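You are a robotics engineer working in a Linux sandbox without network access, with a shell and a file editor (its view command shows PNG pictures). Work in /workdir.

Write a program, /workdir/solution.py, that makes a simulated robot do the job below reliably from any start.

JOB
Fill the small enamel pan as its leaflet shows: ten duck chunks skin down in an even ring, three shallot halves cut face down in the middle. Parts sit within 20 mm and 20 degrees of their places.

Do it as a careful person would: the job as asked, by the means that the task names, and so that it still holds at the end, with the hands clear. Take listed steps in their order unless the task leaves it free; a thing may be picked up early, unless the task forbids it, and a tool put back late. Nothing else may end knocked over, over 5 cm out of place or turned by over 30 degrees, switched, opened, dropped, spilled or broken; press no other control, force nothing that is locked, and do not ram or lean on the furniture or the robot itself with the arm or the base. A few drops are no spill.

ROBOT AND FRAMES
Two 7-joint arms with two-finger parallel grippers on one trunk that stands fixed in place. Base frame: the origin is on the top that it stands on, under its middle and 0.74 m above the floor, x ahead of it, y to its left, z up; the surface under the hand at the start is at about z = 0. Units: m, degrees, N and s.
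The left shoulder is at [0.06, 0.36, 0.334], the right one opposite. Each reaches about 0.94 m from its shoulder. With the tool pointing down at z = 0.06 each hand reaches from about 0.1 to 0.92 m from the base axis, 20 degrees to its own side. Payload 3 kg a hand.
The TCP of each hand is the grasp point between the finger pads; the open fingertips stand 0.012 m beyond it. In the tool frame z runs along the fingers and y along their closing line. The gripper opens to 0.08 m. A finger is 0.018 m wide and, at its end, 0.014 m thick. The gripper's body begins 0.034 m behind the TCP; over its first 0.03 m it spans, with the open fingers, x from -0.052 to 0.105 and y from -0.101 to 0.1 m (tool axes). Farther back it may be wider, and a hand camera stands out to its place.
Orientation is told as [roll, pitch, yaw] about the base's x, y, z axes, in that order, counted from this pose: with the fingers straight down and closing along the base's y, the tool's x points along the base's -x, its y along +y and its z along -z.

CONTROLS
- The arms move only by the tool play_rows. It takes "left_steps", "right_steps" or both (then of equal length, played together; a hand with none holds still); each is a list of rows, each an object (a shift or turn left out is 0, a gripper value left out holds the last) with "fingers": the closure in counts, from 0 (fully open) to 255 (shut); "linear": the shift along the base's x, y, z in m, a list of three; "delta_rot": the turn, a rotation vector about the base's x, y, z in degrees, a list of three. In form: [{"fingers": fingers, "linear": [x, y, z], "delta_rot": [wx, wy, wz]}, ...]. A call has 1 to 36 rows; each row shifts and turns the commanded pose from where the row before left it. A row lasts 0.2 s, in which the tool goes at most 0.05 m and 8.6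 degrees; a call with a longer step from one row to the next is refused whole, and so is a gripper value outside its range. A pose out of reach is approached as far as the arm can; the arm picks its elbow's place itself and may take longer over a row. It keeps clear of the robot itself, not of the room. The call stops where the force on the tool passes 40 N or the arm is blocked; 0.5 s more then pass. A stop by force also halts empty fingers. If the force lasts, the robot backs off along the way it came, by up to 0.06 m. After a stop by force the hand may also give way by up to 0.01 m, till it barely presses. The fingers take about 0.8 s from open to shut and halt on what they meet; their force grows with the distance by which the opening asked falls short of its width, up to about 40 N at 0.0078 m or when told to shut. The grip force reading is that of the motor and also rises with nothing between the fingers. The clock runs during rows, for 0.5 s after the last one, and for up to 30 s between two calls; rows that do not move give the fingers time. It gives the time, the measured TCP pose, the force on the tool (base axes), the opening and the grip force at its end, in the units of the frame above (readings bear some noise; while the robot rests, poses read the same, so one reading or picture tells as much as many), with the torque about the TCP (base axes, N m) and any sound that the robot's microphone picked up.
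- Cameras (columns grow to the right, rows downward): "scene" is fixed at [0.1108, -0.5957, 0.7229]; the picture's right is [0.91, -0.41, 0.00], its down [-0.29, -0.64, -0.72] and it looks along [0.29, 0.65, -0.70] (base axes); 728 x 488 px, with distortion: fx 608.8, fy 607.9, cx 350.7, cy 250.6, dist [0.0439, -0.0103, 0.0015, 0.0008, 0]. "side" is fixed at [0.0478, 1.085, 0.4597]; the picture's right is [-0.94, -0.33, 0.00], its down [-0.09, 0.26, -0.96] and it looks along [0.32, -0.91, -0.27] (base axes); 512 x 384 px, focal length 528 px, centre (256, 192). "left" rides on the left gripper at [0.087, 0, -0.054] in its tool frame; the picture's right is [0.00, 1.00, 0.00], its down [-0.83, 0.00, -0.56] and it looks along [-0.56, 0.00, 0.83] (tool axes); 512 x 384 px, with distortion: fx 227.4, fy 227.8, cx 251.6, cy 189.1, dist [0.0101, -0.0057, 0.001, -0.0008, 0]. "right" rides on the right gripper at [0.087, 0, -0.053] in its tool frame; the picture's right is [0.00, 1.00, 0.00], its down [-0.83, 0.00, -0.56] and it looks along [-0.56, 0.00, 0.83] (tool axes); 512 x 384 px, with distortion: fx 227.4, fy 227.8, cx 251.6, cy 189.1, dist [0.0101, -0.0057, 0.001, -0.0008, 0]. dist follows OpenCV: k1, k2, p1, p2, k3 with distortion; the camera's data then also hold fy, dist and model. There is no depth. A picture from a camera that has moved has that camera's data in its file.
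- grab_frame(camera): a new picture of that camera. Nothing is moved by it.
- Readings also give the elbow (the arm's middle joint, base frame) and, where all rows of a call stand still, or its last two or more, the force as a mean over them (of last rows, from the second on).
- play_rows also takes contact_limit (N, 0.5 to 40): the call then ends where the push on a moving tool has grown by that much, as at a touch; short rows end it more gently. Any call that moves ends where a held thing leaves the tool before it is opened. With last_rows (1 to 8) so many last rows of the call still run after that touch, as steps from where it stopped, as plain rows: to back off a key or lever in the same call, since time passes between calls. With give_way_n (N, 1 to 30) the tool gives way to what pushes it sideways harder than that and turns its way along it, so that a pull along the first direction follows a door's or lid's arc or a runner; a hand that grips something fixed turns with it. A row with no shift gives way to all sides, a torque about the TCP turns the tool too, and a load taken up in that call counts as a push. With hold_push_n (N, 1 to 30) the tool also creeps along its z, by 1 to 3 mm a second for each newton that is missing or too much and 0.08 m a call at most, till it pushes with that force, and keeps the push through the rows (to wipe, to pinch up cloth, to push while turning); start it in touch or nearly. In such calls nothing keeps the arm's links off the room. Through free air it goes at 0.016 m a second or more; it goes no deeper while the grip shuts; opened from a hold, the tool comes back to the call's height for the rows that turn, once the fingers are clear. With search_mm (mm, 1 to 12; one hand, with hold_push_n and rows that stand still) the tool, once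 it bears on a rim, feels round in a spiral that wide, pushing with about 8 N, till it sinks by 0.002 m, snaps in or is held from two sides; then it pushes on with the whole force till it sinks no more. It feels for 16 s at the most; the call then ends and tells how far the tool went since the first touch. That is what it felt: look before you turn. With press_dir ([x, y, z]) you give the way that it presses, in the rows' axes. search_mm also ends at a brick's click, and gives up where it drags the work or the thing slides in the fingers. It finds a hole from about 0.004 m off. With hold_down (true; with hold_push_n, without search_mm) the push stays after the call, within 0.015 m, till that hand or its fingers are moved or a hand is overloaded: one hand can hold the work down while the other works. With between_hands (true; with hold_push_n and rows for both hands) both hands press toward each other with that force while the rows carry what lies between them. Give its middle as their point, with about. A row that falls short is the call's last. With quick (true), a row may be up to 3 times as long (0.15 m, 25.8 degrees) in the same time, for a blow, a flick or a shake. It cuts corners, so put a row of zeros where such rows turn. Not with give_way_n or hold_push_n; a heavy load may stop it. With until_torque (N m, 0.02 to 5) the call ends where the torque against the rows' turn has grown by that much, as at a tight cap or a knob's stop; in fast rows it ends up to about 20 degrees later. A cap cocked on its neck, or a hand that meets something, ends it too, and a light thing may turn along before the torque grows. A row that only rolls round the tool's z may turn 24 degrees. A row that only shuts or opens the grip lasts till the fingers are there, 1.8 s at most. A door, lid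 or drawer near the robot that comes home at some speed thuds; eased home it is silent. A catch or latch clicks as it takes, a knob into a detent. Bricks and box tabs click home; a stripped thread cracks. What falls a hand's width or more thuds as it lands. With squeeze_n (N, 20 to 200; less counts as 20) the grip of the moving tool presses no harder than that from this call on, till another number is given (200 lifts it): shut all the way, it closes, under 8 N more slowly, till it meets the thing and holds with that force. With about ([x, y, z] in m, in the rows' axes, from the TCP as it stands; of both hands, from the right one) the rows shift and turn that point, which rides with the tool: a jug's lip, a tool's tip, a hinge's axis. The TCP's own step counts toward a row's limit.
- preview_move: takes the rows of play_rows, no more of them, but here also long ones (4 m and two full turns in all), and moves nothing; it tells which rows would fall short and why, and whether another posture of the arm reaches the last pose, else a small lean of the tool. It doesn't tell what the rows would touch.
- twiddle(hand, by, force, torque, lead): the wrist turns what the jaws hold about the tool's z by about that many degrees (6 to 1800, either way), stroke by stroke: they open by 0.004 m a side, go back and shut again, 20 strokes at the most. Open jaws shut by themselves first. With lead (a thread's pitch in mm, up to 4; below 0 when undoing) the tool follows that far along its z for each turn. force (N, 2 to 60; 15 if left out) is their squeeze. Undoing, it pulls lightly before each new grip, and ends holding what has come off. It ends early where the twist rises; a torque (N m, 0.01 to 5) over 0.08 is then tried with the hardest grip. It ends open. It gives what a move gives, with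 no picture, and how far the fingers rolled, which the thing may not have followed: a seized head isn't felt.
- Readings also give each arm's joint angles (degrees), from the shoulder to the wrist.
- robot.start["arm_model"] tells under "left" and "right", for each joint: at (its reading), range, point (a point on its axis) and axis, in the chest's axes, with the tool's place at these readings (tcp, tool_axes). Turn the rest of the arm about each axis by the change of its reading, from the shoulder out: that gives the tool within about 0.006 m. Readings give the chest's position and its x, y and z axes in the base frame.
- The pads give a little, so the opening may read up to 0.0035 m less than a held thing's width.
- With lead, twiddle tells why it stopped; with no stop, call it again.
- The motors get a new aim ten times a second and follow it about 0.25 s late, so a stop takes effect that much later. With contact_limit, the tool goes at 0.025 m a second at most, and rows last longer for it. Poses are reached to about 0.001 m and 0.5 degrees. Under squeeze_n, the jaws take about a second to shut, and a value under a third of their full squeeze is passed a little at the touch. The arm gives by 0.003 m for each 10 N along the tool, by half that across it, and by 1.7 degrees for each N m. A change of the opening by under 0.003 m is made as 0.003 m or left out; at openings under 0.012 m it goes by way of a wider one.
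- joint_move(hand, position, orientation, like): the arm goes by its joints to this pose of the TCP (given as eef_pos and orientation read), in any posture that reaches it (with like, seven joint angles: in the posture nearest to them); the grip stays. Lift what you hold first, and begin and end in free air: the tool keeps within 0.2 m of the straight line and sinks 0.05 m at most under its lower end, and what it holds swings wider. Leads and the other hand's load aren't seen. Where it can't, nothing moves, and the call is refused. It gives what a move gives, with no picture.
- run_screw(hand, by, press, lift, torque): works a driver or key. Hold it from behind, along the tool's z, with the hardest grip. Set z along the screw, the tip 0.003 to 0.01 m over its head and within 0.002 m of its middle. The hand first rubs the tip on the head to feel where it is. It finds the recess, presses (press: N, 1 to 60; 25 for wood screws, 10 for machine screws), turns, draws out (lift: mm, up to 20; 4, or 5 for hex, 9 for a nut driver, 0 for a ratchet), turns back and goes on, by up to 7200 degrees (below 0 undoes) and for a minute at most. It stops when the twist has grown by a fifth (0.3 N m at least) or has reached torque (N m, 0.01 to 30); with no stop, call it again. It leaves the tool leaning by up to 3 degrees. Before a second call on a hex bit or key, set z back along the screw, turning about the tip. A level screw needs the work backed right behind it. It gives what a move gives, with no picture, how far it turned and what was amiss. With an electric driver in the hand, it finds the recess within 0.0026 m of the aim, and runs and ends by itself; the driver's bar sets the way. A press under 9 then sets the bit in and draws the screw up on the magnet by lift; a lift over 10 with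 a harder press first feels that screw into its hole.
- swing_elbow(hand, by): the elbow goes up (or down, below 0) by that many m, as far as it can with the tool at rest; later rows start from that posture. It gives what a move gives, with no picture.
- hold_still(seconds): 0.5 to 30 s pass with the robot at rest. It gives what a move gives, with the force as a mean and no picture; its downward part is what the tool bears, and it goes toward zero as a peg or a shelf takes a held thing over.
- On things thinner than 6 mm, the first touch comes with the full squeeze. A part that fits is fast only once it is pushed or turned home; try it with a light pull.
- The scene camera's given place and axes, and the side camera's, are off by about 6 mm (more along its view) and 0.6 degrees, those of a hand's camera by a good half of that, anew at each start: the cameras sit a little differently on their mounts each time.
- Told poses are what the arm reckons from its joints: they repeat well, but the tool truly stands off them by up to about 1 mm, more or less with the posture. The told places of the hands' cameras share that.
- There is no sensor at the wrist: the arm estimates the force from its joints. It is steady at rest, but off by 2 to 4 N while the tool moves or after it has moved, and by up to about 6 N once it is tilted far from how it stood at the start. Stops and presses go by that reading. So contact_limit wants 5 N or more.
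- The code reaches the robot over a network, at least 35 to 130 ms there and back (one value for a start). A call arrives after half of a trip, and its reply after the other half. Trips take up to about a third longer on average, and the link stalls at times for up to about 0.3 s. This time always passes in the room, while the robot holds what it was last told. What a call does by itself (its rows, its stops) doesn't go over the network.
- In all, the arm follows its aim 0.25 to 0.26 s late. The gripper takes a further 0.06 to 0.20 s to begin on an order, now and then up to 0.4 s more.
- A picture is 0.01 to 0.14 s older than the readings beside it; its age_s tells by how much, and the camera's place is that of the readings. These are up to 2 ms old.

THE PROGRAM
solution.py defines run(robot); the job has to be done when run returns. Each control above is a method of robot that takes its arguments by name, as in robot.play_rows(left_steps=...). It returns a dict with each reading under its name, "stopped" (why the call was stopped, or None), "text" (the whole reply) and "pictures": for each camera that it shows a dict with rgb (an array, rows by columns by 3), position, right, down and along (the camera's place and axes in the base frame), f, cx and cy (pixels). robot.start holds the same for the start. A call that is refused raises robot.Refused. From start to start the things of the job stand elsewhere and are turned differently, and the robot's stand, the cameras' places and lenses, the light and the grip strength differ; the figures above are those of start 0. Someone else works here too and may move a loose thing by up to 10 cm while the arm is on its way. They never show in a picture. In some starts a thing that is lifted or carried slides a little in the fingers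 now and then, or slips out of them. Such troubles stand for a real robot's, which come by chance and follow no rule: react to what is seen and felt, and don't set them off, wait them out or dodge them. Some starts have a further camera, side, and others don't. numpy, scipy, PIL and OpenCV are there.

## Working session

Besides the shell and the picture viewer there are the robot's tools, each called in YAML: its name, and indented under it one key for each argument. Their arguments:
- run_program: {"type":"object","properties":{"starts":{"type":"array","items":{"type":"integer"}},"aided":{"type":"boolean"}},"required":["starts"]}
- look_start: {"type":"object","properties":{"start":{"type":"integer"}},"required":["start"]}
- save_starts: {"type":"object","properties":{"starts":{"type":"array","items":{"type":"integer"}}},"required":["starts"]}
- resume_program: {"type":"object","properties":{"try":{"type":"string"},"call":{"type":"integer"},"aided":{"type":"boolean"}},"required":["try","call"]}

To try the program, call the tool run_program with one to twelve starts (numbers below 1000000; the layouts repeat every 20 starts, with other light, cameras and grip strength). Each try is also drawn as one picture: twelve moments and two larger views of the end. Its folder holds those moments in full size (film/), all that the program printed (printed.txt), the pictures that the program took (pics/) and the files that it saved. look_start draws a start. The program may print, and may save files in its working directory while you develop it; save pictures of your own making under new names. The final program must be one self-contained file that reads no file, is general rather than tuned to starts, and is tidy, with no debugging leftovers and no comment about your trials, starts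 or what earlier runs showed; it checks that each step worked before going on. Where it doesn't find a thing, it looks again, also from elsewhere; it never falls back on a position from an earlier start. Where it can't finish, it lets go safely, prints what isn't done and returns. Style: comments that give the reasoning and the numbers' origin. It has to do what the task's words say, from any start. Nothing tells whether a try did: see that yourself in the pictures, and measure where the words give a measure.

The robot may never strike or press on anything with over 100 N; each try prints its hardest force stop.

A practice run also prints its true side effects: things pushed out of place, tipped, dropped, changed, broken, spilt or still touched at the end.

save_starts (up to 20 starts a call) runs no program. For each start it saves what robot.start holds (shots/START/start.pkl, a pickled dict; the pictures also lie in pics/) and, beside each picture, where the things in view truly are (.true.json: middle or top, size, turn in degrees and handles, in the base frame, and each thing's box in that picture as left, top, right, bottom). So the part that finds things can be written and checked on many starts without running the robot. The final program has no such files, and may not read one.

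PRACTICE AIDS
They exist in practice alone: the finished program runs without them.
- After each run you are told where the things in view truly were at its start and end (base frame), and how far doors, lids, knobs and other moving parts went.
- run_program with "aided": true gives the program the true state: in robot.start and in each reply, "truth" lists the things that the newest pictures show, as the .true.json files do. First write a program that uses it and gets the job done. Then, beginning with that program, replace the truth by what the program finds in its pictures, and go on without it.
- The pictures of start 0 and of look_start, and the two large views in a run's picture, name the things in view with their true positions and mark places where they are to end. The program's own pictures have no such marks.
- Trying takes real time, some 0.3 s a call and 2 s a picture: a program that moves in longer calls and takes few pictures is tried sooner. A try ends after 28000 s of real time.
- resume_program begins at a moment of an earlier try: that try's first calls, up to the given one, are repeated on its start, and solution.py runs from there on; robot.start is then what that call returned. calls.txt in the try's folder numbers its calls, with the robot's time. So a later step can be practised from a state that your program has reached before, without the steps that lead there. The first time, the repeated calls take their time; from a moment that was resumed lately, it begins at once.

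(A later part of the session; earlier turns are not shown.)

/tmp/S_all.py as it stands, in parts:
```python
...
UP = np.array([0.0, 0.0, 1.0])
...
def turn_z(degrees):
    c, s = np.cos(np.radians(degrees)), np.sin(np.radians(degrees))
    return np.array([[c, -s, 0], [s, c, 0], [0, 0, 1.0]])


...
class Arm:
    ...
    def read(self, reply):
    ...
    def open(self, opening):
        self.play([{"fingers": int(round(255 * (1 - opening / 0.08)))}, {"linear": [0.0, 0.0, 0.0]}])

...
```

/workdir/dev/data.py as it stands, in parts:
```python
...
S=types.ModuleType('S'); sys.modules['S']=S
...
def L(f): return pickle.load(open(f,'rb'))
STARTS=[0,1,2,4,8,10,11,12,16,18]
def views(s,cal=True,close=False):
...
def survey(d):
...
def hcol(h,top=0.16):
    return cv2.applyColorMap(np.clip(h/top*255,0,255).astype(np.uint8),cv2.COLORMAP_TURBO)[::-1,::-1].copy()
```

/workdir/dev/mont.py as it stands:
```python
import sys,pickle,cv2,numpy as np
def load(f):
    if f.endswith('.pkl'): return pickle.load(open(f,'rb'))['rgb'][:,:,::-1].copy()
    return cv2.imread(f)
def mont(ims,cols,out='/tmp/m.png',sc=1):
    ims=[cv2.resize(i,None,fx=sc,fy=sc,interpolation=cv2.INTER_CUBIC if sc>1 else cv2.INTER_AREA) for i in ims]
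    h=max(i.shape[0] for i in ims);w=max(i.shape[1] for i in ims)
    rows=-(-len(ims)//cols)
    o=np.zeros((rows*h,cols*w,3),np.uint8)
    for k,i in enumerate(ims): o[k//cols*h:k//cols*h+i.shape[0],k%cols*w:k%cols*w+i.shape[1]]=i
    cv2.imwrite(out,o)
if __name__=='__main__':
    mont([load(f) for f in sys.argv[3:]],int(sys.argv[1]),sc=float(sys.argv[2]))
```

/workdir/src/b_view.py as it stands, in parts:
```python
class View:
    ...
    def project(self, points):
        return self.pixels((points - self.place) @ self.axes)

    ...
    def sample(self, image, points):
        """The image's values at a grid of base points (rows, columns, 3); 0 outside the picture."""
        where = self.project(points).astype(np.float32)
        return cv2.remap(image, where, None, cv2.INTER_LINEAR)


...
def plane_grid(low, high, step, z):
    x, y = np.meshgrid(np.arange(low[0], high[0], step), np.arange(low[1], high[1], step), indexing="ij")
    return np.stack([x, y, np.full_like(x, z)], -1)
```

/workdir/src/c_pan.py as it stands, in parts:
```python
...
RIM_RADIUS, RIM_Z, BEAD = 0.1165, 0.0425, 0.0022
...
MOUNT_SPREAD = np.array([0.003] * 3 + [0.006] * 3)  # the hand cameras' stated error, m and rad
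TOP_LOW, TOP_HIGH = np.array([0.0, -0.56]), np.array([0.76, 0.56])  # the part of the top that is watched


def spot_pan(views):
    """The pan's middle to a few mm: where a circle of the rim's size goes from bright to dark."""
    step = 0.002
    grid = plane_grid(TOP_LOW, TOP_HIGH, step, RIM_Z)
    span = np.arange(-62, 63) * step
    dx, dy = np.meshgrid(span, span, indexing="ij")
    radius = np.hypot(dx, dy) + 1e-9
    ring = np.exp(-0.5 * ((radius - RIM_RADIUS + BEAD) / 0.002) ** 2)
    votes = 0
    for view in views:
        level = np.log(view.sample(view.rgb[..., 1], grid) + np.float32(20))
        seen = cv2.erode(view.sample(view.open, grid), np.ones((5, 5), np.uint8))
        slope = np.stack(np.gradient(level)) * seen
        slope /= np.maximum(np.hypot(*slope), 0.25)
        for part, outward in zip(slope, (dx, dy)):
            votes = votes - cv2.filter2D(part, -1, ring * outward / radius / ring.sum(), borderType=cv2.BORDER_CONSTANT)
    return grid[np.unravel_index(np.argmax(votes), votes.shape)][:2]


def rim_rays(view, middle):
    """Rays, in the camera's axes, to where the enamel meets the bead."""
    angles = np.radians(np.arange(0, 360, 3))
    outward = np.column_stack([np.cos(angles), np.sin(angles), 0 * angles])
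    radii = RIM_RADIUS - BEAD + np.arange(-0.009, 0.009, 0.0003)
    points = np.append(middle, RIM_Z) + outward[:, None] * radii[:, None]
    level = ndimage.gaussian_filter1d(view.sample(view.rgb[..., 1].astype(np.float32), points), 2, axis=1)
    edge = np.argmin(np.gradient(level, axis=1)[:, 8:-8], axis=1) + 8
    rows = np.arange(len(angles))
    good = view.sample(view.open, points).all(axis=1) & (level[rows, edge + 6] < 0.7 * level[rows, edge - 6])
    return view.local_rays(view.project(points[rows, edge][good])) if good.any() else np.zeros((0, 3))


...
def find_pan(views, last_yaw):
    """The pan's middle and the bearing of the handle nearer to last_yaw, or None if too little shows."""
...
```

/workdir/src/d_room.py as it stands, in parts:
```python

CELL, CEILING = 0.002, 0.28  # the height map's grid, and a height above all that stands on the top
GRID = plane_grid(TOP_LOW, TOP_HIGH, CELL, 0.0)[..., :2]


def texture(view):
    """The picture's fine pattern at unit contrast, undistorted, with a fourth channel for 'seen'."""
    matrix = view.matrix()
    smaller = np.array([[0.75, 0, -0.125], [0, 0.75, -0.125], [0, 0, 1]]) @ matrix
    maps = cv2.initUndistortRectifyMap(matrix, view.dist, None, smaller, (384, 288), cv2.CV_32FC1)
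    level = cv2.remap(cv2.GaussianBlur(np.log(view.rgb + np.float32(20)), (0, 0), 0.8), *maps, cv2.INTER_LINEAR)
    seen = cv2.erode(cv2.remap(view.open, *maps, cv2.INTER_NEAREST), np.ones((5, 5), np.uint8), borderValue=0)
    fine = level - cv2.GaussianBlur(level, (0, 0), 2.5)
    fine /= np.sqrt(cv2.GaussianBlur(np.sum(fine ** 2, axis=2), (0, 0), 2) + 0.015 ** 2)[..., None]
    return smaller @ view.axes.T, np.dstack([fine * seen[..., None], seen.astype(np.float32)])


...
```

View /tmp/m.png

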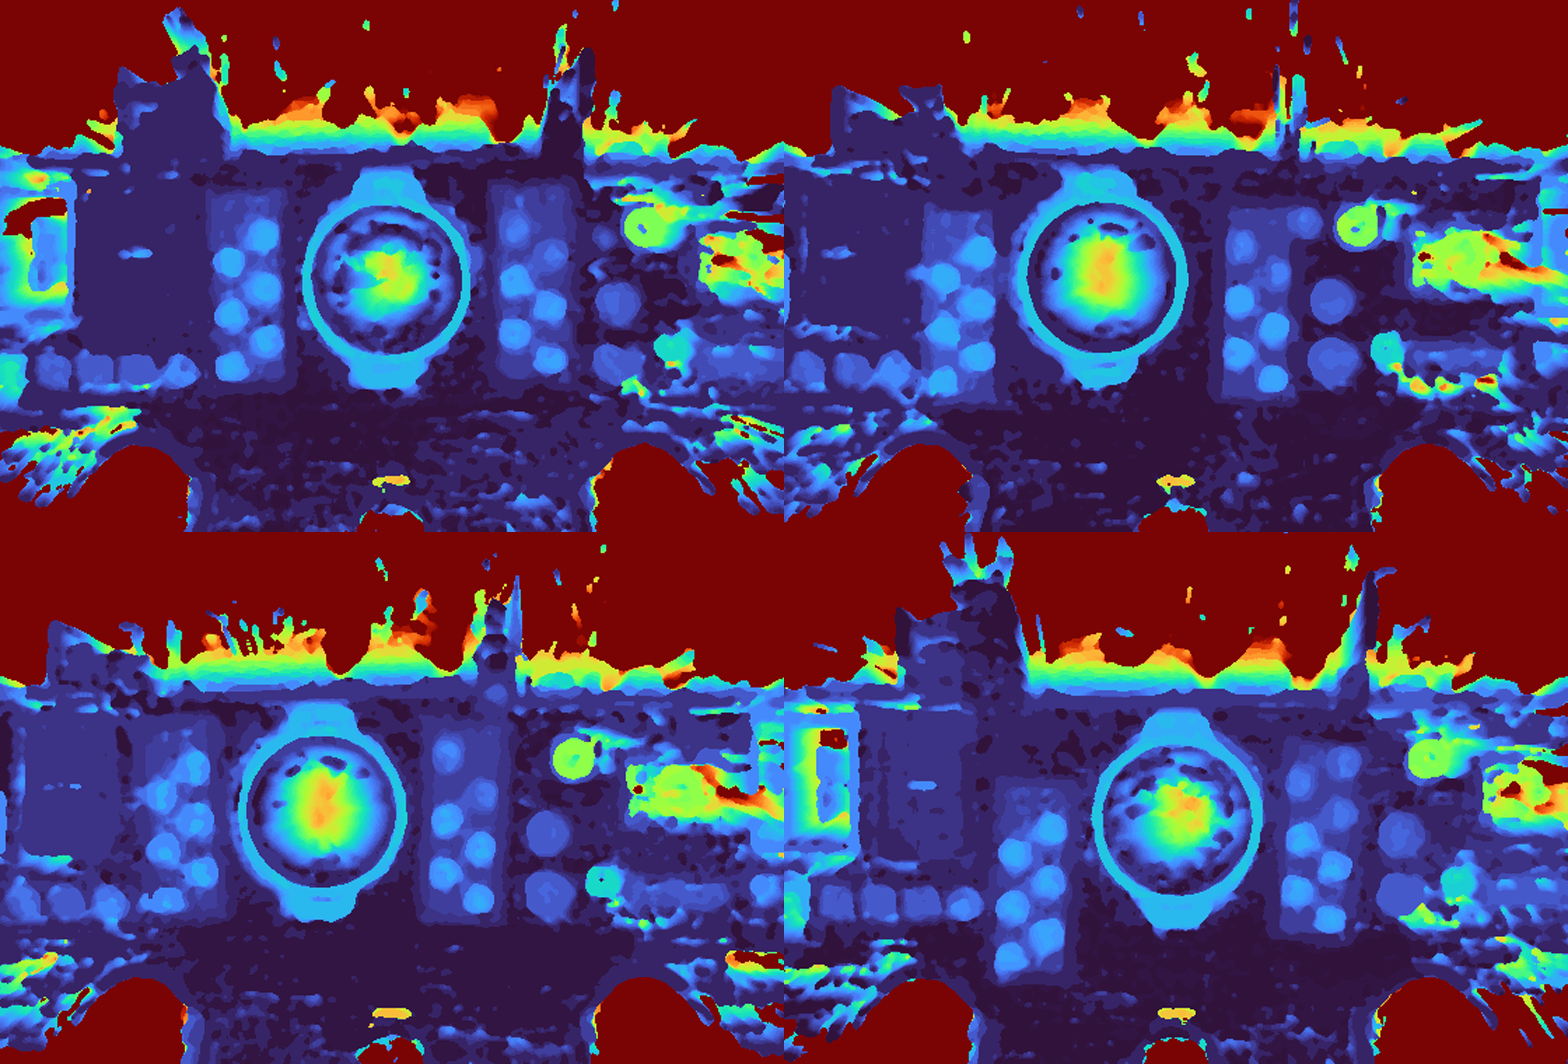

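```bash
cd /workdir && python3 - <<'E'
s=open('src/c_pan.py').read()
a=s.index('TOP_LOW, TOP_HIGH'); b=s.index('def rim_rays')
s=s[:a]+'''TOP_LOW, TOP_HIGH = np.array([0.0, -0.56]), np.array([0.76, 0.56])  # the part of the top that is watched
CELL = 0.002
GRID = plane_grid(TOP_LOW, TOP_HIGH, CELL, 0.0)
AROUND = plane_grid((-0.156, -0.156), (0.157, 0.157), CELL, 0.0)  # a kernel wide enough for pan or board


def edges(views, z):
    """Which way the level z gets brighter, summed over the pictures; strong edges count no more than clear ones."""
    total = 0
    for view in views:
        level = np.log(view.sample(view.rgb[..., 1], GRID + z * UP) + np.float32(20))
        seen = cv2.erode(view.sample(view.open, GRID + z * UP), np.ones((5, 5), np.uint8))
        slope = np.stack(np.gradient(level)) * seen
        total = total + slope / np.maximum(np.hypot(*slope), 0.2)
    return total


def outline_votes(slope, inside):
    """For each cell, how much brighter than around it a shape centred there is along its outline."""
    inward = np.gradient(cv2.GaussianBlur(inside.astype(np.float32), (0, 0), 1))
    votes = sum(cv2.filter2D(part, -1, way, borderType=cv2.BORDER_CONSTANT) for part, way in zip(slope, inward))
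    return votes / np.hypot(*inward).sum()


def spot_pan(views):
    """The pan's middle to a few mm: where a circle of the rim's size goes from bright to dark."""
    votes = outline_votes(edges(views, RIM_Z), np.linalg.norm(AROUND, axis=2) < RIM_RADIUS - BEAD)
    return GRID[np.unravel_index(np.argmax(votes), votes.shape)][:2]


'''+s[b:]
open('src/c_pan.py','w').write(s)
s=open('src/d_room.py').read()
s=s.replace('''CELL, CEILING = 0.002, 0.28  # the height map's grid, and a height above all that stands on the top
GRID = plane_grid(TOP_LOW, TOP_HIGH, CELL, 0.0)[..., :2]
''','''CEILING = 0.28  # above all that stands on the top; the leaflets are 0.265 m high
BOARD_HALF, BOARD_Z = np.array([0.14, 0.054]), 0.01


def on_board(points, board, margin=0.0):
    middle, yaw = board
    return np.all(np.abs((points[..., :2] - middle) @ turn_z(yaw)[:2, :2]) < BOARD_HALF - margin, axis=-1)


def find_boards(views):
    """The two walnut boards as (middle, yaw): rectangles that are darker than the top round them."""
    slope, yaws = edges(views, BOARD_Z), np.arange(-90, 90, 2.0)
    votes = np.array([-outline_votes(slope, on_board(AROUND, (0, yaw))) for yaw in yaws])
    boards = []
    for _ in range(2):
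        k, i, j = np.unravel_index(np.argmax(votes), votes.shape)
        boards.append((GRID[i, j, :2], yaws[k]))
        votes[:, on_board(GRID, boards[-1], -0.05)] = 0
    return boards
''')
open('src/d_room.py','w').write(s)
E
cat > /tmp/t.py <<'E'
import sys; sys.path.insert(0,'/workdir/dev')
from data import *
for d in [f'009_start{s}' for s in (1,8,16,13)]+STARTS:
    V=survey(d) if isinstance(d,str) else views(d); vs=V['l']+V['r']
    dd=d if isinstance(d,str) else f'006_start{d}'
    tr={tuple(u['centre'][:2])+(u['yaw'],) for f in glob.glob(f'runs/{dd}/[lr][0-9].pkl') for u in L(f)['truth'] if 'walnut' in u['name']}
    t=time.time(); b=S.find_boards(vs); print(d,[(np.round(m,3).tolist(),float(y)) for m,y in b],tr,round(time.time()-t,1), np.round(S.find_pan(vs,0)[0],4))
ims=[]
for s in STARTS:
    V=views(s,close=True)
    for h in 'lr':
        fs=sorted(glob.glob(f'runs/006_start{s}/{h}c*.pkl'))
        for v,f in list(zip(V[h],fs))[:2]:
            c=[u for u in L(f)['truth'] if 'chunk' in u['name'] and 'box' in u]
            c=sorted(c,key=lambda u:np.linalg.norm(v.project(np.array(u['centre']))-(256,170)))[:1]
            for u in c:
                p=v.project(np.array(u['centre'])); ims.append(cv2.getRectSubPix(v.rgb[:,:,::-1].copy(),(76,76),tuple(p)))
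mont(ims,10,sc=2)
E
python3 /tmp/t.py
```

```text
009_start1 [([0.36, -0.194], 0.0), ([0.348, 0.2], 2.0)] {(0.36, -0.2, -90.0), (0.349, 0.204, -88.0)} 2.1 [0.3588 0.0058]
009_start8 [([0.33, -0.108], -2.0), ([0.326, 0.3], 0.0)] {(0.325, 0.304, -91.0), (0.33, -0.116, -92.0)} 1.8 [0.3626 0.104 ]
009_start16 [([0.348, 0.292], 4.0), ([0.348, -0.096], -2.0)] {(0.348, 0.3, -86.0), (0.347, -0.103, -92.0)} 1.8 [0.3592 0.0993]
009_start13 [([0.468, -0.022], -90.0), ([0.322, -0.198], -6.0)] {(0.322, -0.204, -95.0), (0.264, 0.204, -92.0)} 2.1 [ 0.3476 -0.0024]
0 [([0.362, 0.2], 2.0), ([0.362, -0.204], 0.0)] {(0.362, -0.213, -89.0), (0.363, 0.203, -88.0)} 1.8 [0.3558 0.0027]
1 [([0.358, -0.194], 0.0), ([0.348, 0.2], 2.0)] {(0.36, -0.2, -90.0), (0.349, 0.204, -88.0)} 1.8 [0.3587 0.0058]
2 [([0.362, -0.086], -2.0), ([0.342, 0.298], -2.0)] {(0.342, 0.304, -92.0), (0.363, -0.092, -92.0)} 1.8 [0.3156 0.1057]
4 [([0.362, -0.196], 0.0), ([0.288, 0.186], 8.0)] {(0.288, 0.194, -85.0), (0.36, -0.2, -90.0)} 1.8 [ 0.3623 -0.0083]
8 [([0.33, -0.118], -2.0), ([0.326, 0.3], 0.0)] {(0.325, 0.304, -91.0), (0.33, -0.116, -92.0)} 1.9 [0.3631 0.1044]
10 [([0.43, 0.1], -88.0), ([0.294, 0.288], 0.0)] {(0.293, 0.292, -90.0), (0.232, -0.102, -88.0)} 1.7 [0.3071 0.0997]
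11 [([0.344, -0.19], 0.0), ([0.292, 0.196], 0.0)] {(0.29, 0.199, -92.0), (0.31, -0.197, -91.0)} 1.9 [3.1e-01 3.0e-04]
12 [([0.352, 0.144], 2.0), ([0.36, -0.242], 0.0)] {(0.353, 0.149, -88.0), (0.36, -0.25, -90.0)} 2.1 [ 0.344  -0.0515]
16 [([0.346, 0.294], 4.0), ([0.348, -0.096], -2.0)] {(0.348, 0.3, -86.0), (0.347, -0.103, -92.0)} 1.8 [0.3593 0.0992]
18 [([0.424, 0.116], -90.0), ([0.296, -0.204], 4.0)] {(0.31, 0.2, -90.0), (0.296, -0.211, -85.0)} 1.8 [0.2508 0.0113]Traceback (most recent call last):
  File "/tmp/t.py", line 18, in <module>
    mont(ims,10,sc=2)
    ~~~~^^^^^^^^^^^^^
  File "/workdir/dev/mont.py", line 7, in mont
    h=max(i.shape[0] for i in ims);w=max(i.shape[1] for i in ims)
ValueError: max() iterable argument is empty
```

View /tmp/m.png

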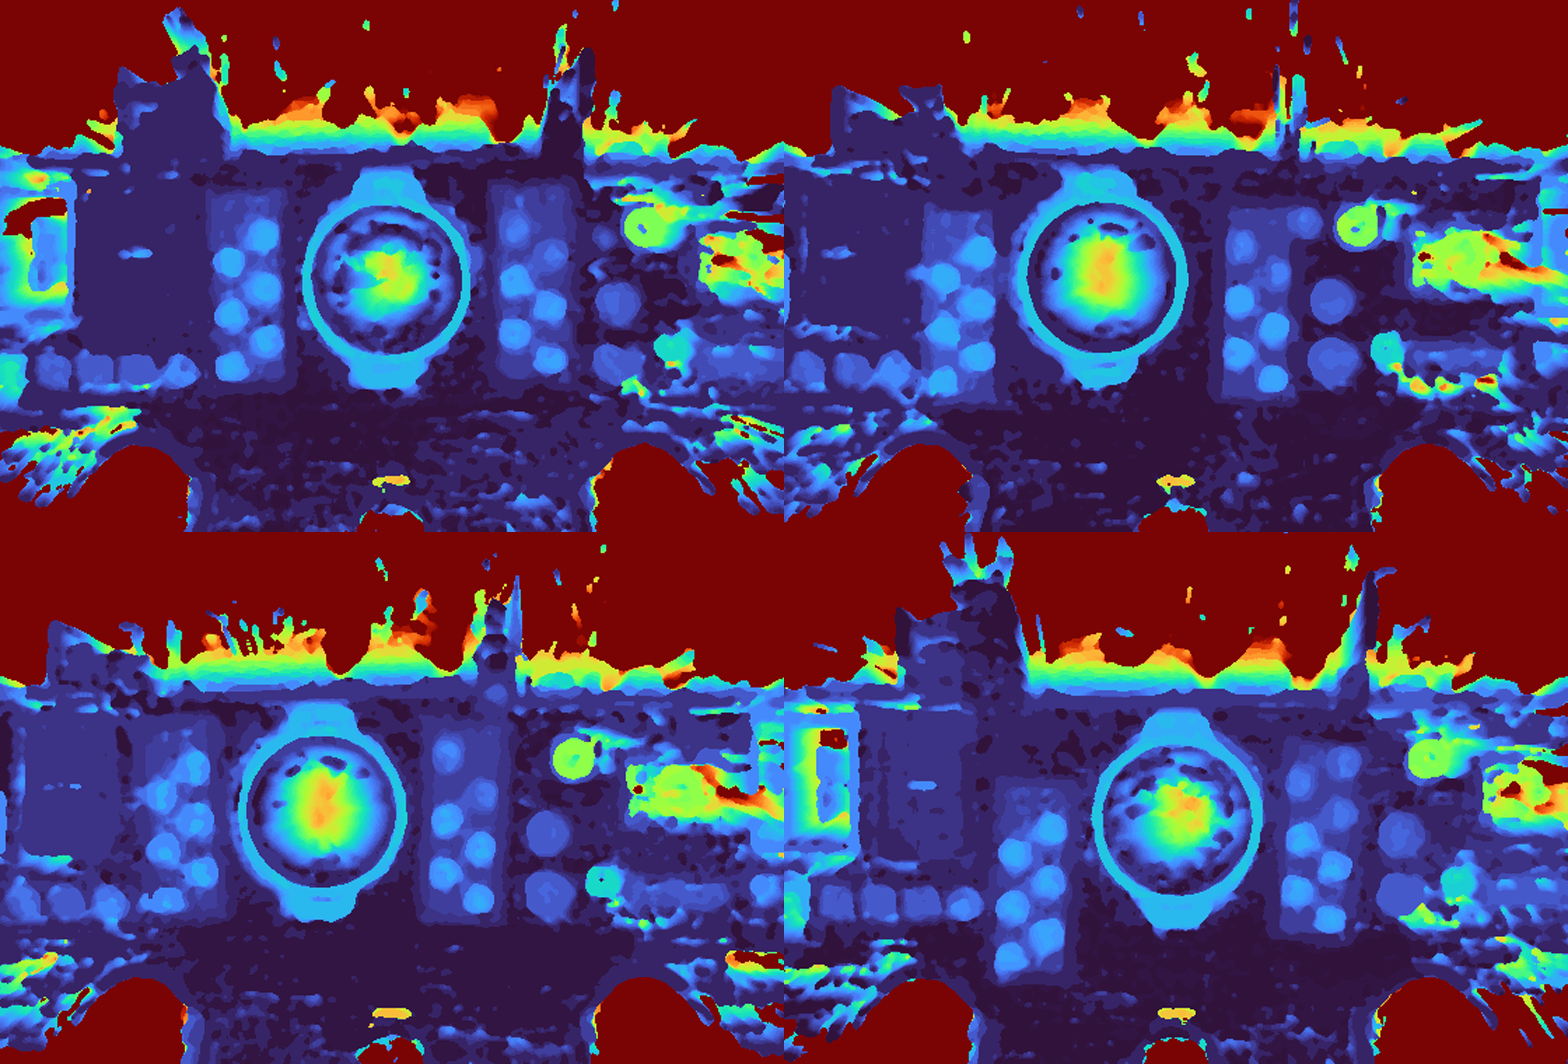

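```bash
cd /workdir && cat > /tmp/t.py <<'E'
import sys,warnings; sys.path.insert(0,'/workdir/dev'); warnings.simplefilter('ignore')
from data import *
ims=[]
for d in ['009_start13',10,18]:
    V=survey(d) if isinstance(d,str) else views(d); vs=V['l']+V['r']
    G=S.GRID+0.01*S.UP
    st=np.array([np.where(v.sample(v.open,G)[...,None]>0,v.sample(v.rgb,G).astype(np.float32),np.nan) for v in vs])
    m=np.nan_to_num(np.nanmedian(st,0))
    ims.append(m[::-1,::-1,::-1].astype(np.uint8)[100:])
    R,Gn,B=np.moveaxis(m,2,0); hue=np.degrees(np.arctan2(Gn-B,R-Gn))
    ims.append(hcol(hue,60)[100:]); ims.append(hcol(np.log(Gn+10)-3,2.5)[100:])
mont(ims,3,sc=0.9,out='/tmp/m1.png')
ims=[]
for s in STARTS:
    V=views(s,close=True)
    for h in 'lr':
        fs=sorted(glob.glob(f'runs/006_start{s}/{h}c*.pkl'))
        for v,f in list(zip(V[h],fs))[:2]:
            c=[u for u in L(f)['truth'] if 'chunk' in u['name']]
            c=sorted(c,key=lambda u:np.linalg.norm(v.project(np.array(u['centre']))-(256,170)))[:1]
            for u in c:
                p=v.project(np.array(u['centre'])); ims.append(cv2.getRectSubPix(v.rgb[:,:,::-1].copy(),(76,76),tuple(p)))
mont(ims,10,sc=2)
a,b=cv2.imread('/tmp/m1.png'),cv2.imread('/tmp/m.png'); w=min(a.shape[1],b.shape[1]); cv2.imwrite('/tmp/m.png',np.vstack([a[:,:w],b[:,:w]]))
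E
python3 /tmp/t.py
```

```text
(no output)
```

View /tmp/m.png

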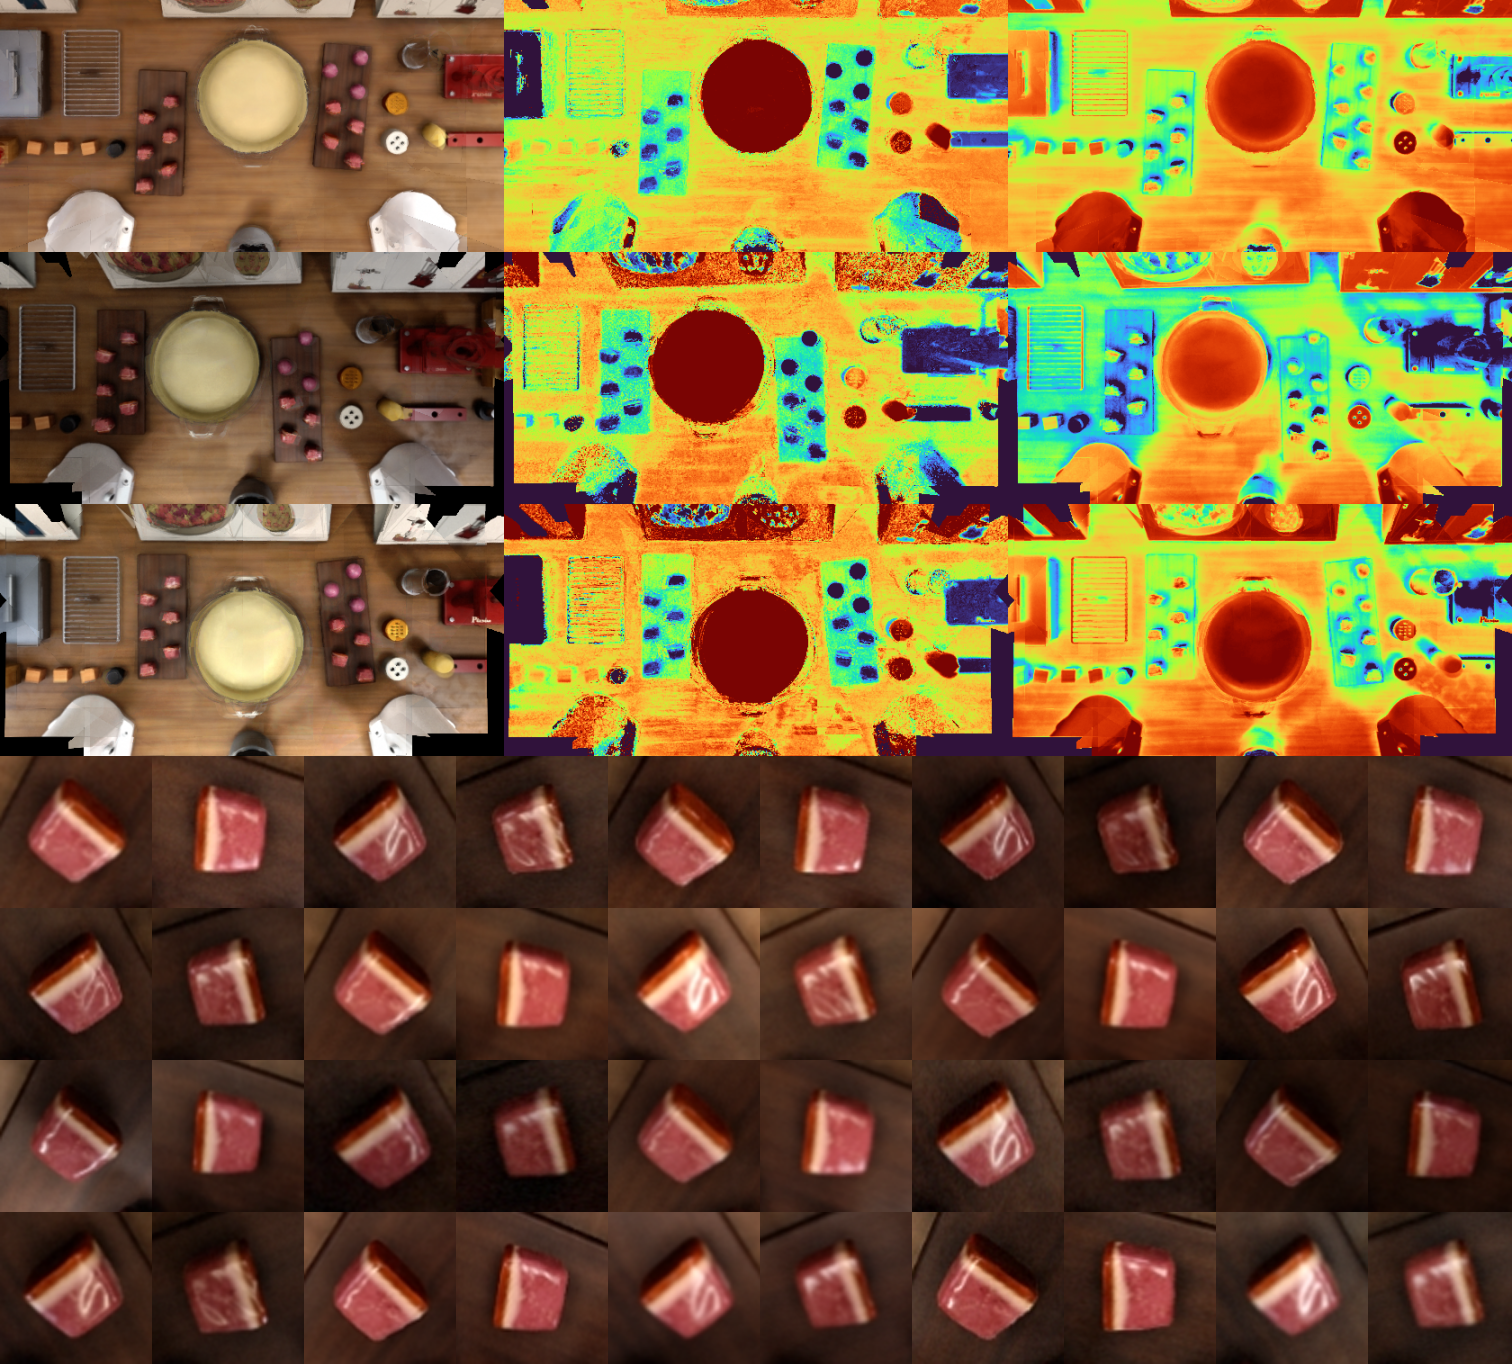

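```bash
cd /workdir && python3 - <<'E'
s=open('src/c_pan.py').read()
a=s.index('AROUND ='); b=s.index('def rim_rays')
s=s[:a]+'''AROUND = plane_grid((-0.16, -0.16), (0.161, 0.161), CELL, 0.0)  # a kernel wide enough for pan or board


def spot_pan(views):
    """The pan's middle to a few mm: where a circle of the rim's size goes from bright to dark."""
    slopes = 0
    for view in views:
        level = np.log(view.sample(view.rgb[..., 1], GRID + RIM_Z * UP) + np.float32(20))
        seen = cv2.erode(view.sample(view.open, GRID + RIM_Z * UP), np.ones((5, 5), np.uint8))
        slope = np.stack(np.gradient(level)) * seen
        slopes = slopes + slope / np.maximum(np.hypot(*slope), 0.25)
    disc = cv2.GaussianBlur(np.float32(np.linalg.norm(AROUND, axis=2) < RIM_RADIUS - BEAD), (0, 0), 1)
    votes = sum(cv2.filter2D(slope, -1, inward, borderType=cv2.BORDER_CONSTANT)
                for slope, inward in zip(slopes, np.gradient(disc)))
    return GRID[np.unravel_index(np.argmax(votes), votes.shape)][:2]


'''+s[b:]
open('src/c_pan.py','w').write(s)
s=open('src/d_room.py').read()
a=s.index('def find_boards'); b=s.index('def texture')
s=s[:a]+'''def find_boards(views):
    """The two boards as (middle, yaw). In light or shade, walnut's hue lies 15 degrees under the top's."""
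    walnut, seen = 0, 0.5
    for view in views:
        red, green, blue = np.moveaxis(view.sample(cv2.blur(view.rgb, (3, 3)), GRID + BOARD_Z * UP) * 1.0, 2, 0)
        hue = np.degrees(np.arctan2(green - blue, red - green))
        free = view.sample(view.open, GRID + BOARD_Z * UP)
        wooden = (free > 0) & (red > 1.15 * green) & (green > blue)
        walnut = walnut + wooden * np.exp(-0.5 * ((hue - np.median(hue[wooden]) + 16) / 6) ** 2)
        seen = seen + free
    yaws, votes = np.arange(-90, 90, 2.0), []
    for yaw in yaws:
        inside, near = on_board(AROUND, (0, yaw)), on_board(AROUND, (0, yaw), -0.012)
        votes.append(cv2.filter2D(np.float32(walnut / seen), -1, 2.0 * inside - near, borderType=cv2.BORDER_CONSTANT))
    votes, boards = np.array(votes), []
    for _ in range(2):
        k, i, j = np.unravel_index(np.argmax(votes), votes.shape)
        boards.append((GRID[i, j, :2], yaws[k]))
        votes[:, on_board(GRID, boards[-1], -0.05)] = 0
    return boards


'''+s[b:]
open('src/d_room.py','w').write(s)
E
cat > /tmp/t.py <<'E'
import sys; sys.path.insert(0,'/workdir/dev')
from data import *
for d in [f'009_start{s}' for s in (1,8,16,13)]+STARTS:
    V=survey(d) if isinstance(d,str) else views(d); vs=V['l']+V['r']
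    dd=d if isinstance(d,str) else f'006_start{d}'
    tr={tuple(u['centre'][:2])+(u['yaw']+90,) for f in glob.glob(f'runs/{dd}/[lr][0-9].pkl') for u in L(f)['truth'] if 'walnut' in u['name']}
    t=time.time(); b=S.find_boards(vs); print(d,[min((np.round(np.r_[(m-u[:2])*1000,y-u[2]]).tolist() for u in tr),key=np.linalg.norm) for m,y in b],round(time.time()-t,1))
E
python3 /tmp/t.py
```

```text
009_start1 [[-1.0, -2.0, 0.0], [0.0, 2.0, 0.0]] 1.6
009_start8 [[1.0, -2.0, 1.0], [0.0, 2.0, 0.0]] 1.5
009_start16 [[-2.0, -4.0, 0.0], [1.0, 1.0, 0.0]] 1.5
009_start13 [[0.0, -2.0, 0.0], [0.0, 2.0, -1.0]] 1.6
0 [[0.0, 5.0, -1.0], [-1.0, -1.0, 0.0]] 1.3
1 [[-1.0, -2.0, -2.0], [0.0, 4.0, 0.0]] 1.2
2 [[-1.0, 0.0, 0.0], [-2.0, -4.0, 0.0]] 1.3
4 [[2.0, 2.0, 0.0], [-2.0, -4.0, -1.0]] 1.1
8 [[0.0, 2.0, 0.0], [1.0, -2.0, 1.0]] 1.2
10 [[1.0, -2.0, 0.0], [-2.0, 2.0, 0.0]] 1.2
11 [[2.0, 3.0, -1.0], [0.0, -1.0, 0.0]] 1.1
12 [[2.0, 2.0, 0.0], [-1.0, -1.0, 0.0]] 1.1
16 [[1.0, 1.0, 0.0], [-4.0, -4.0, 0.0]] 1.2
18 [[-2.0, 3.0, 1.0], [0.0, 0.0, 0.0]] 1.2
```

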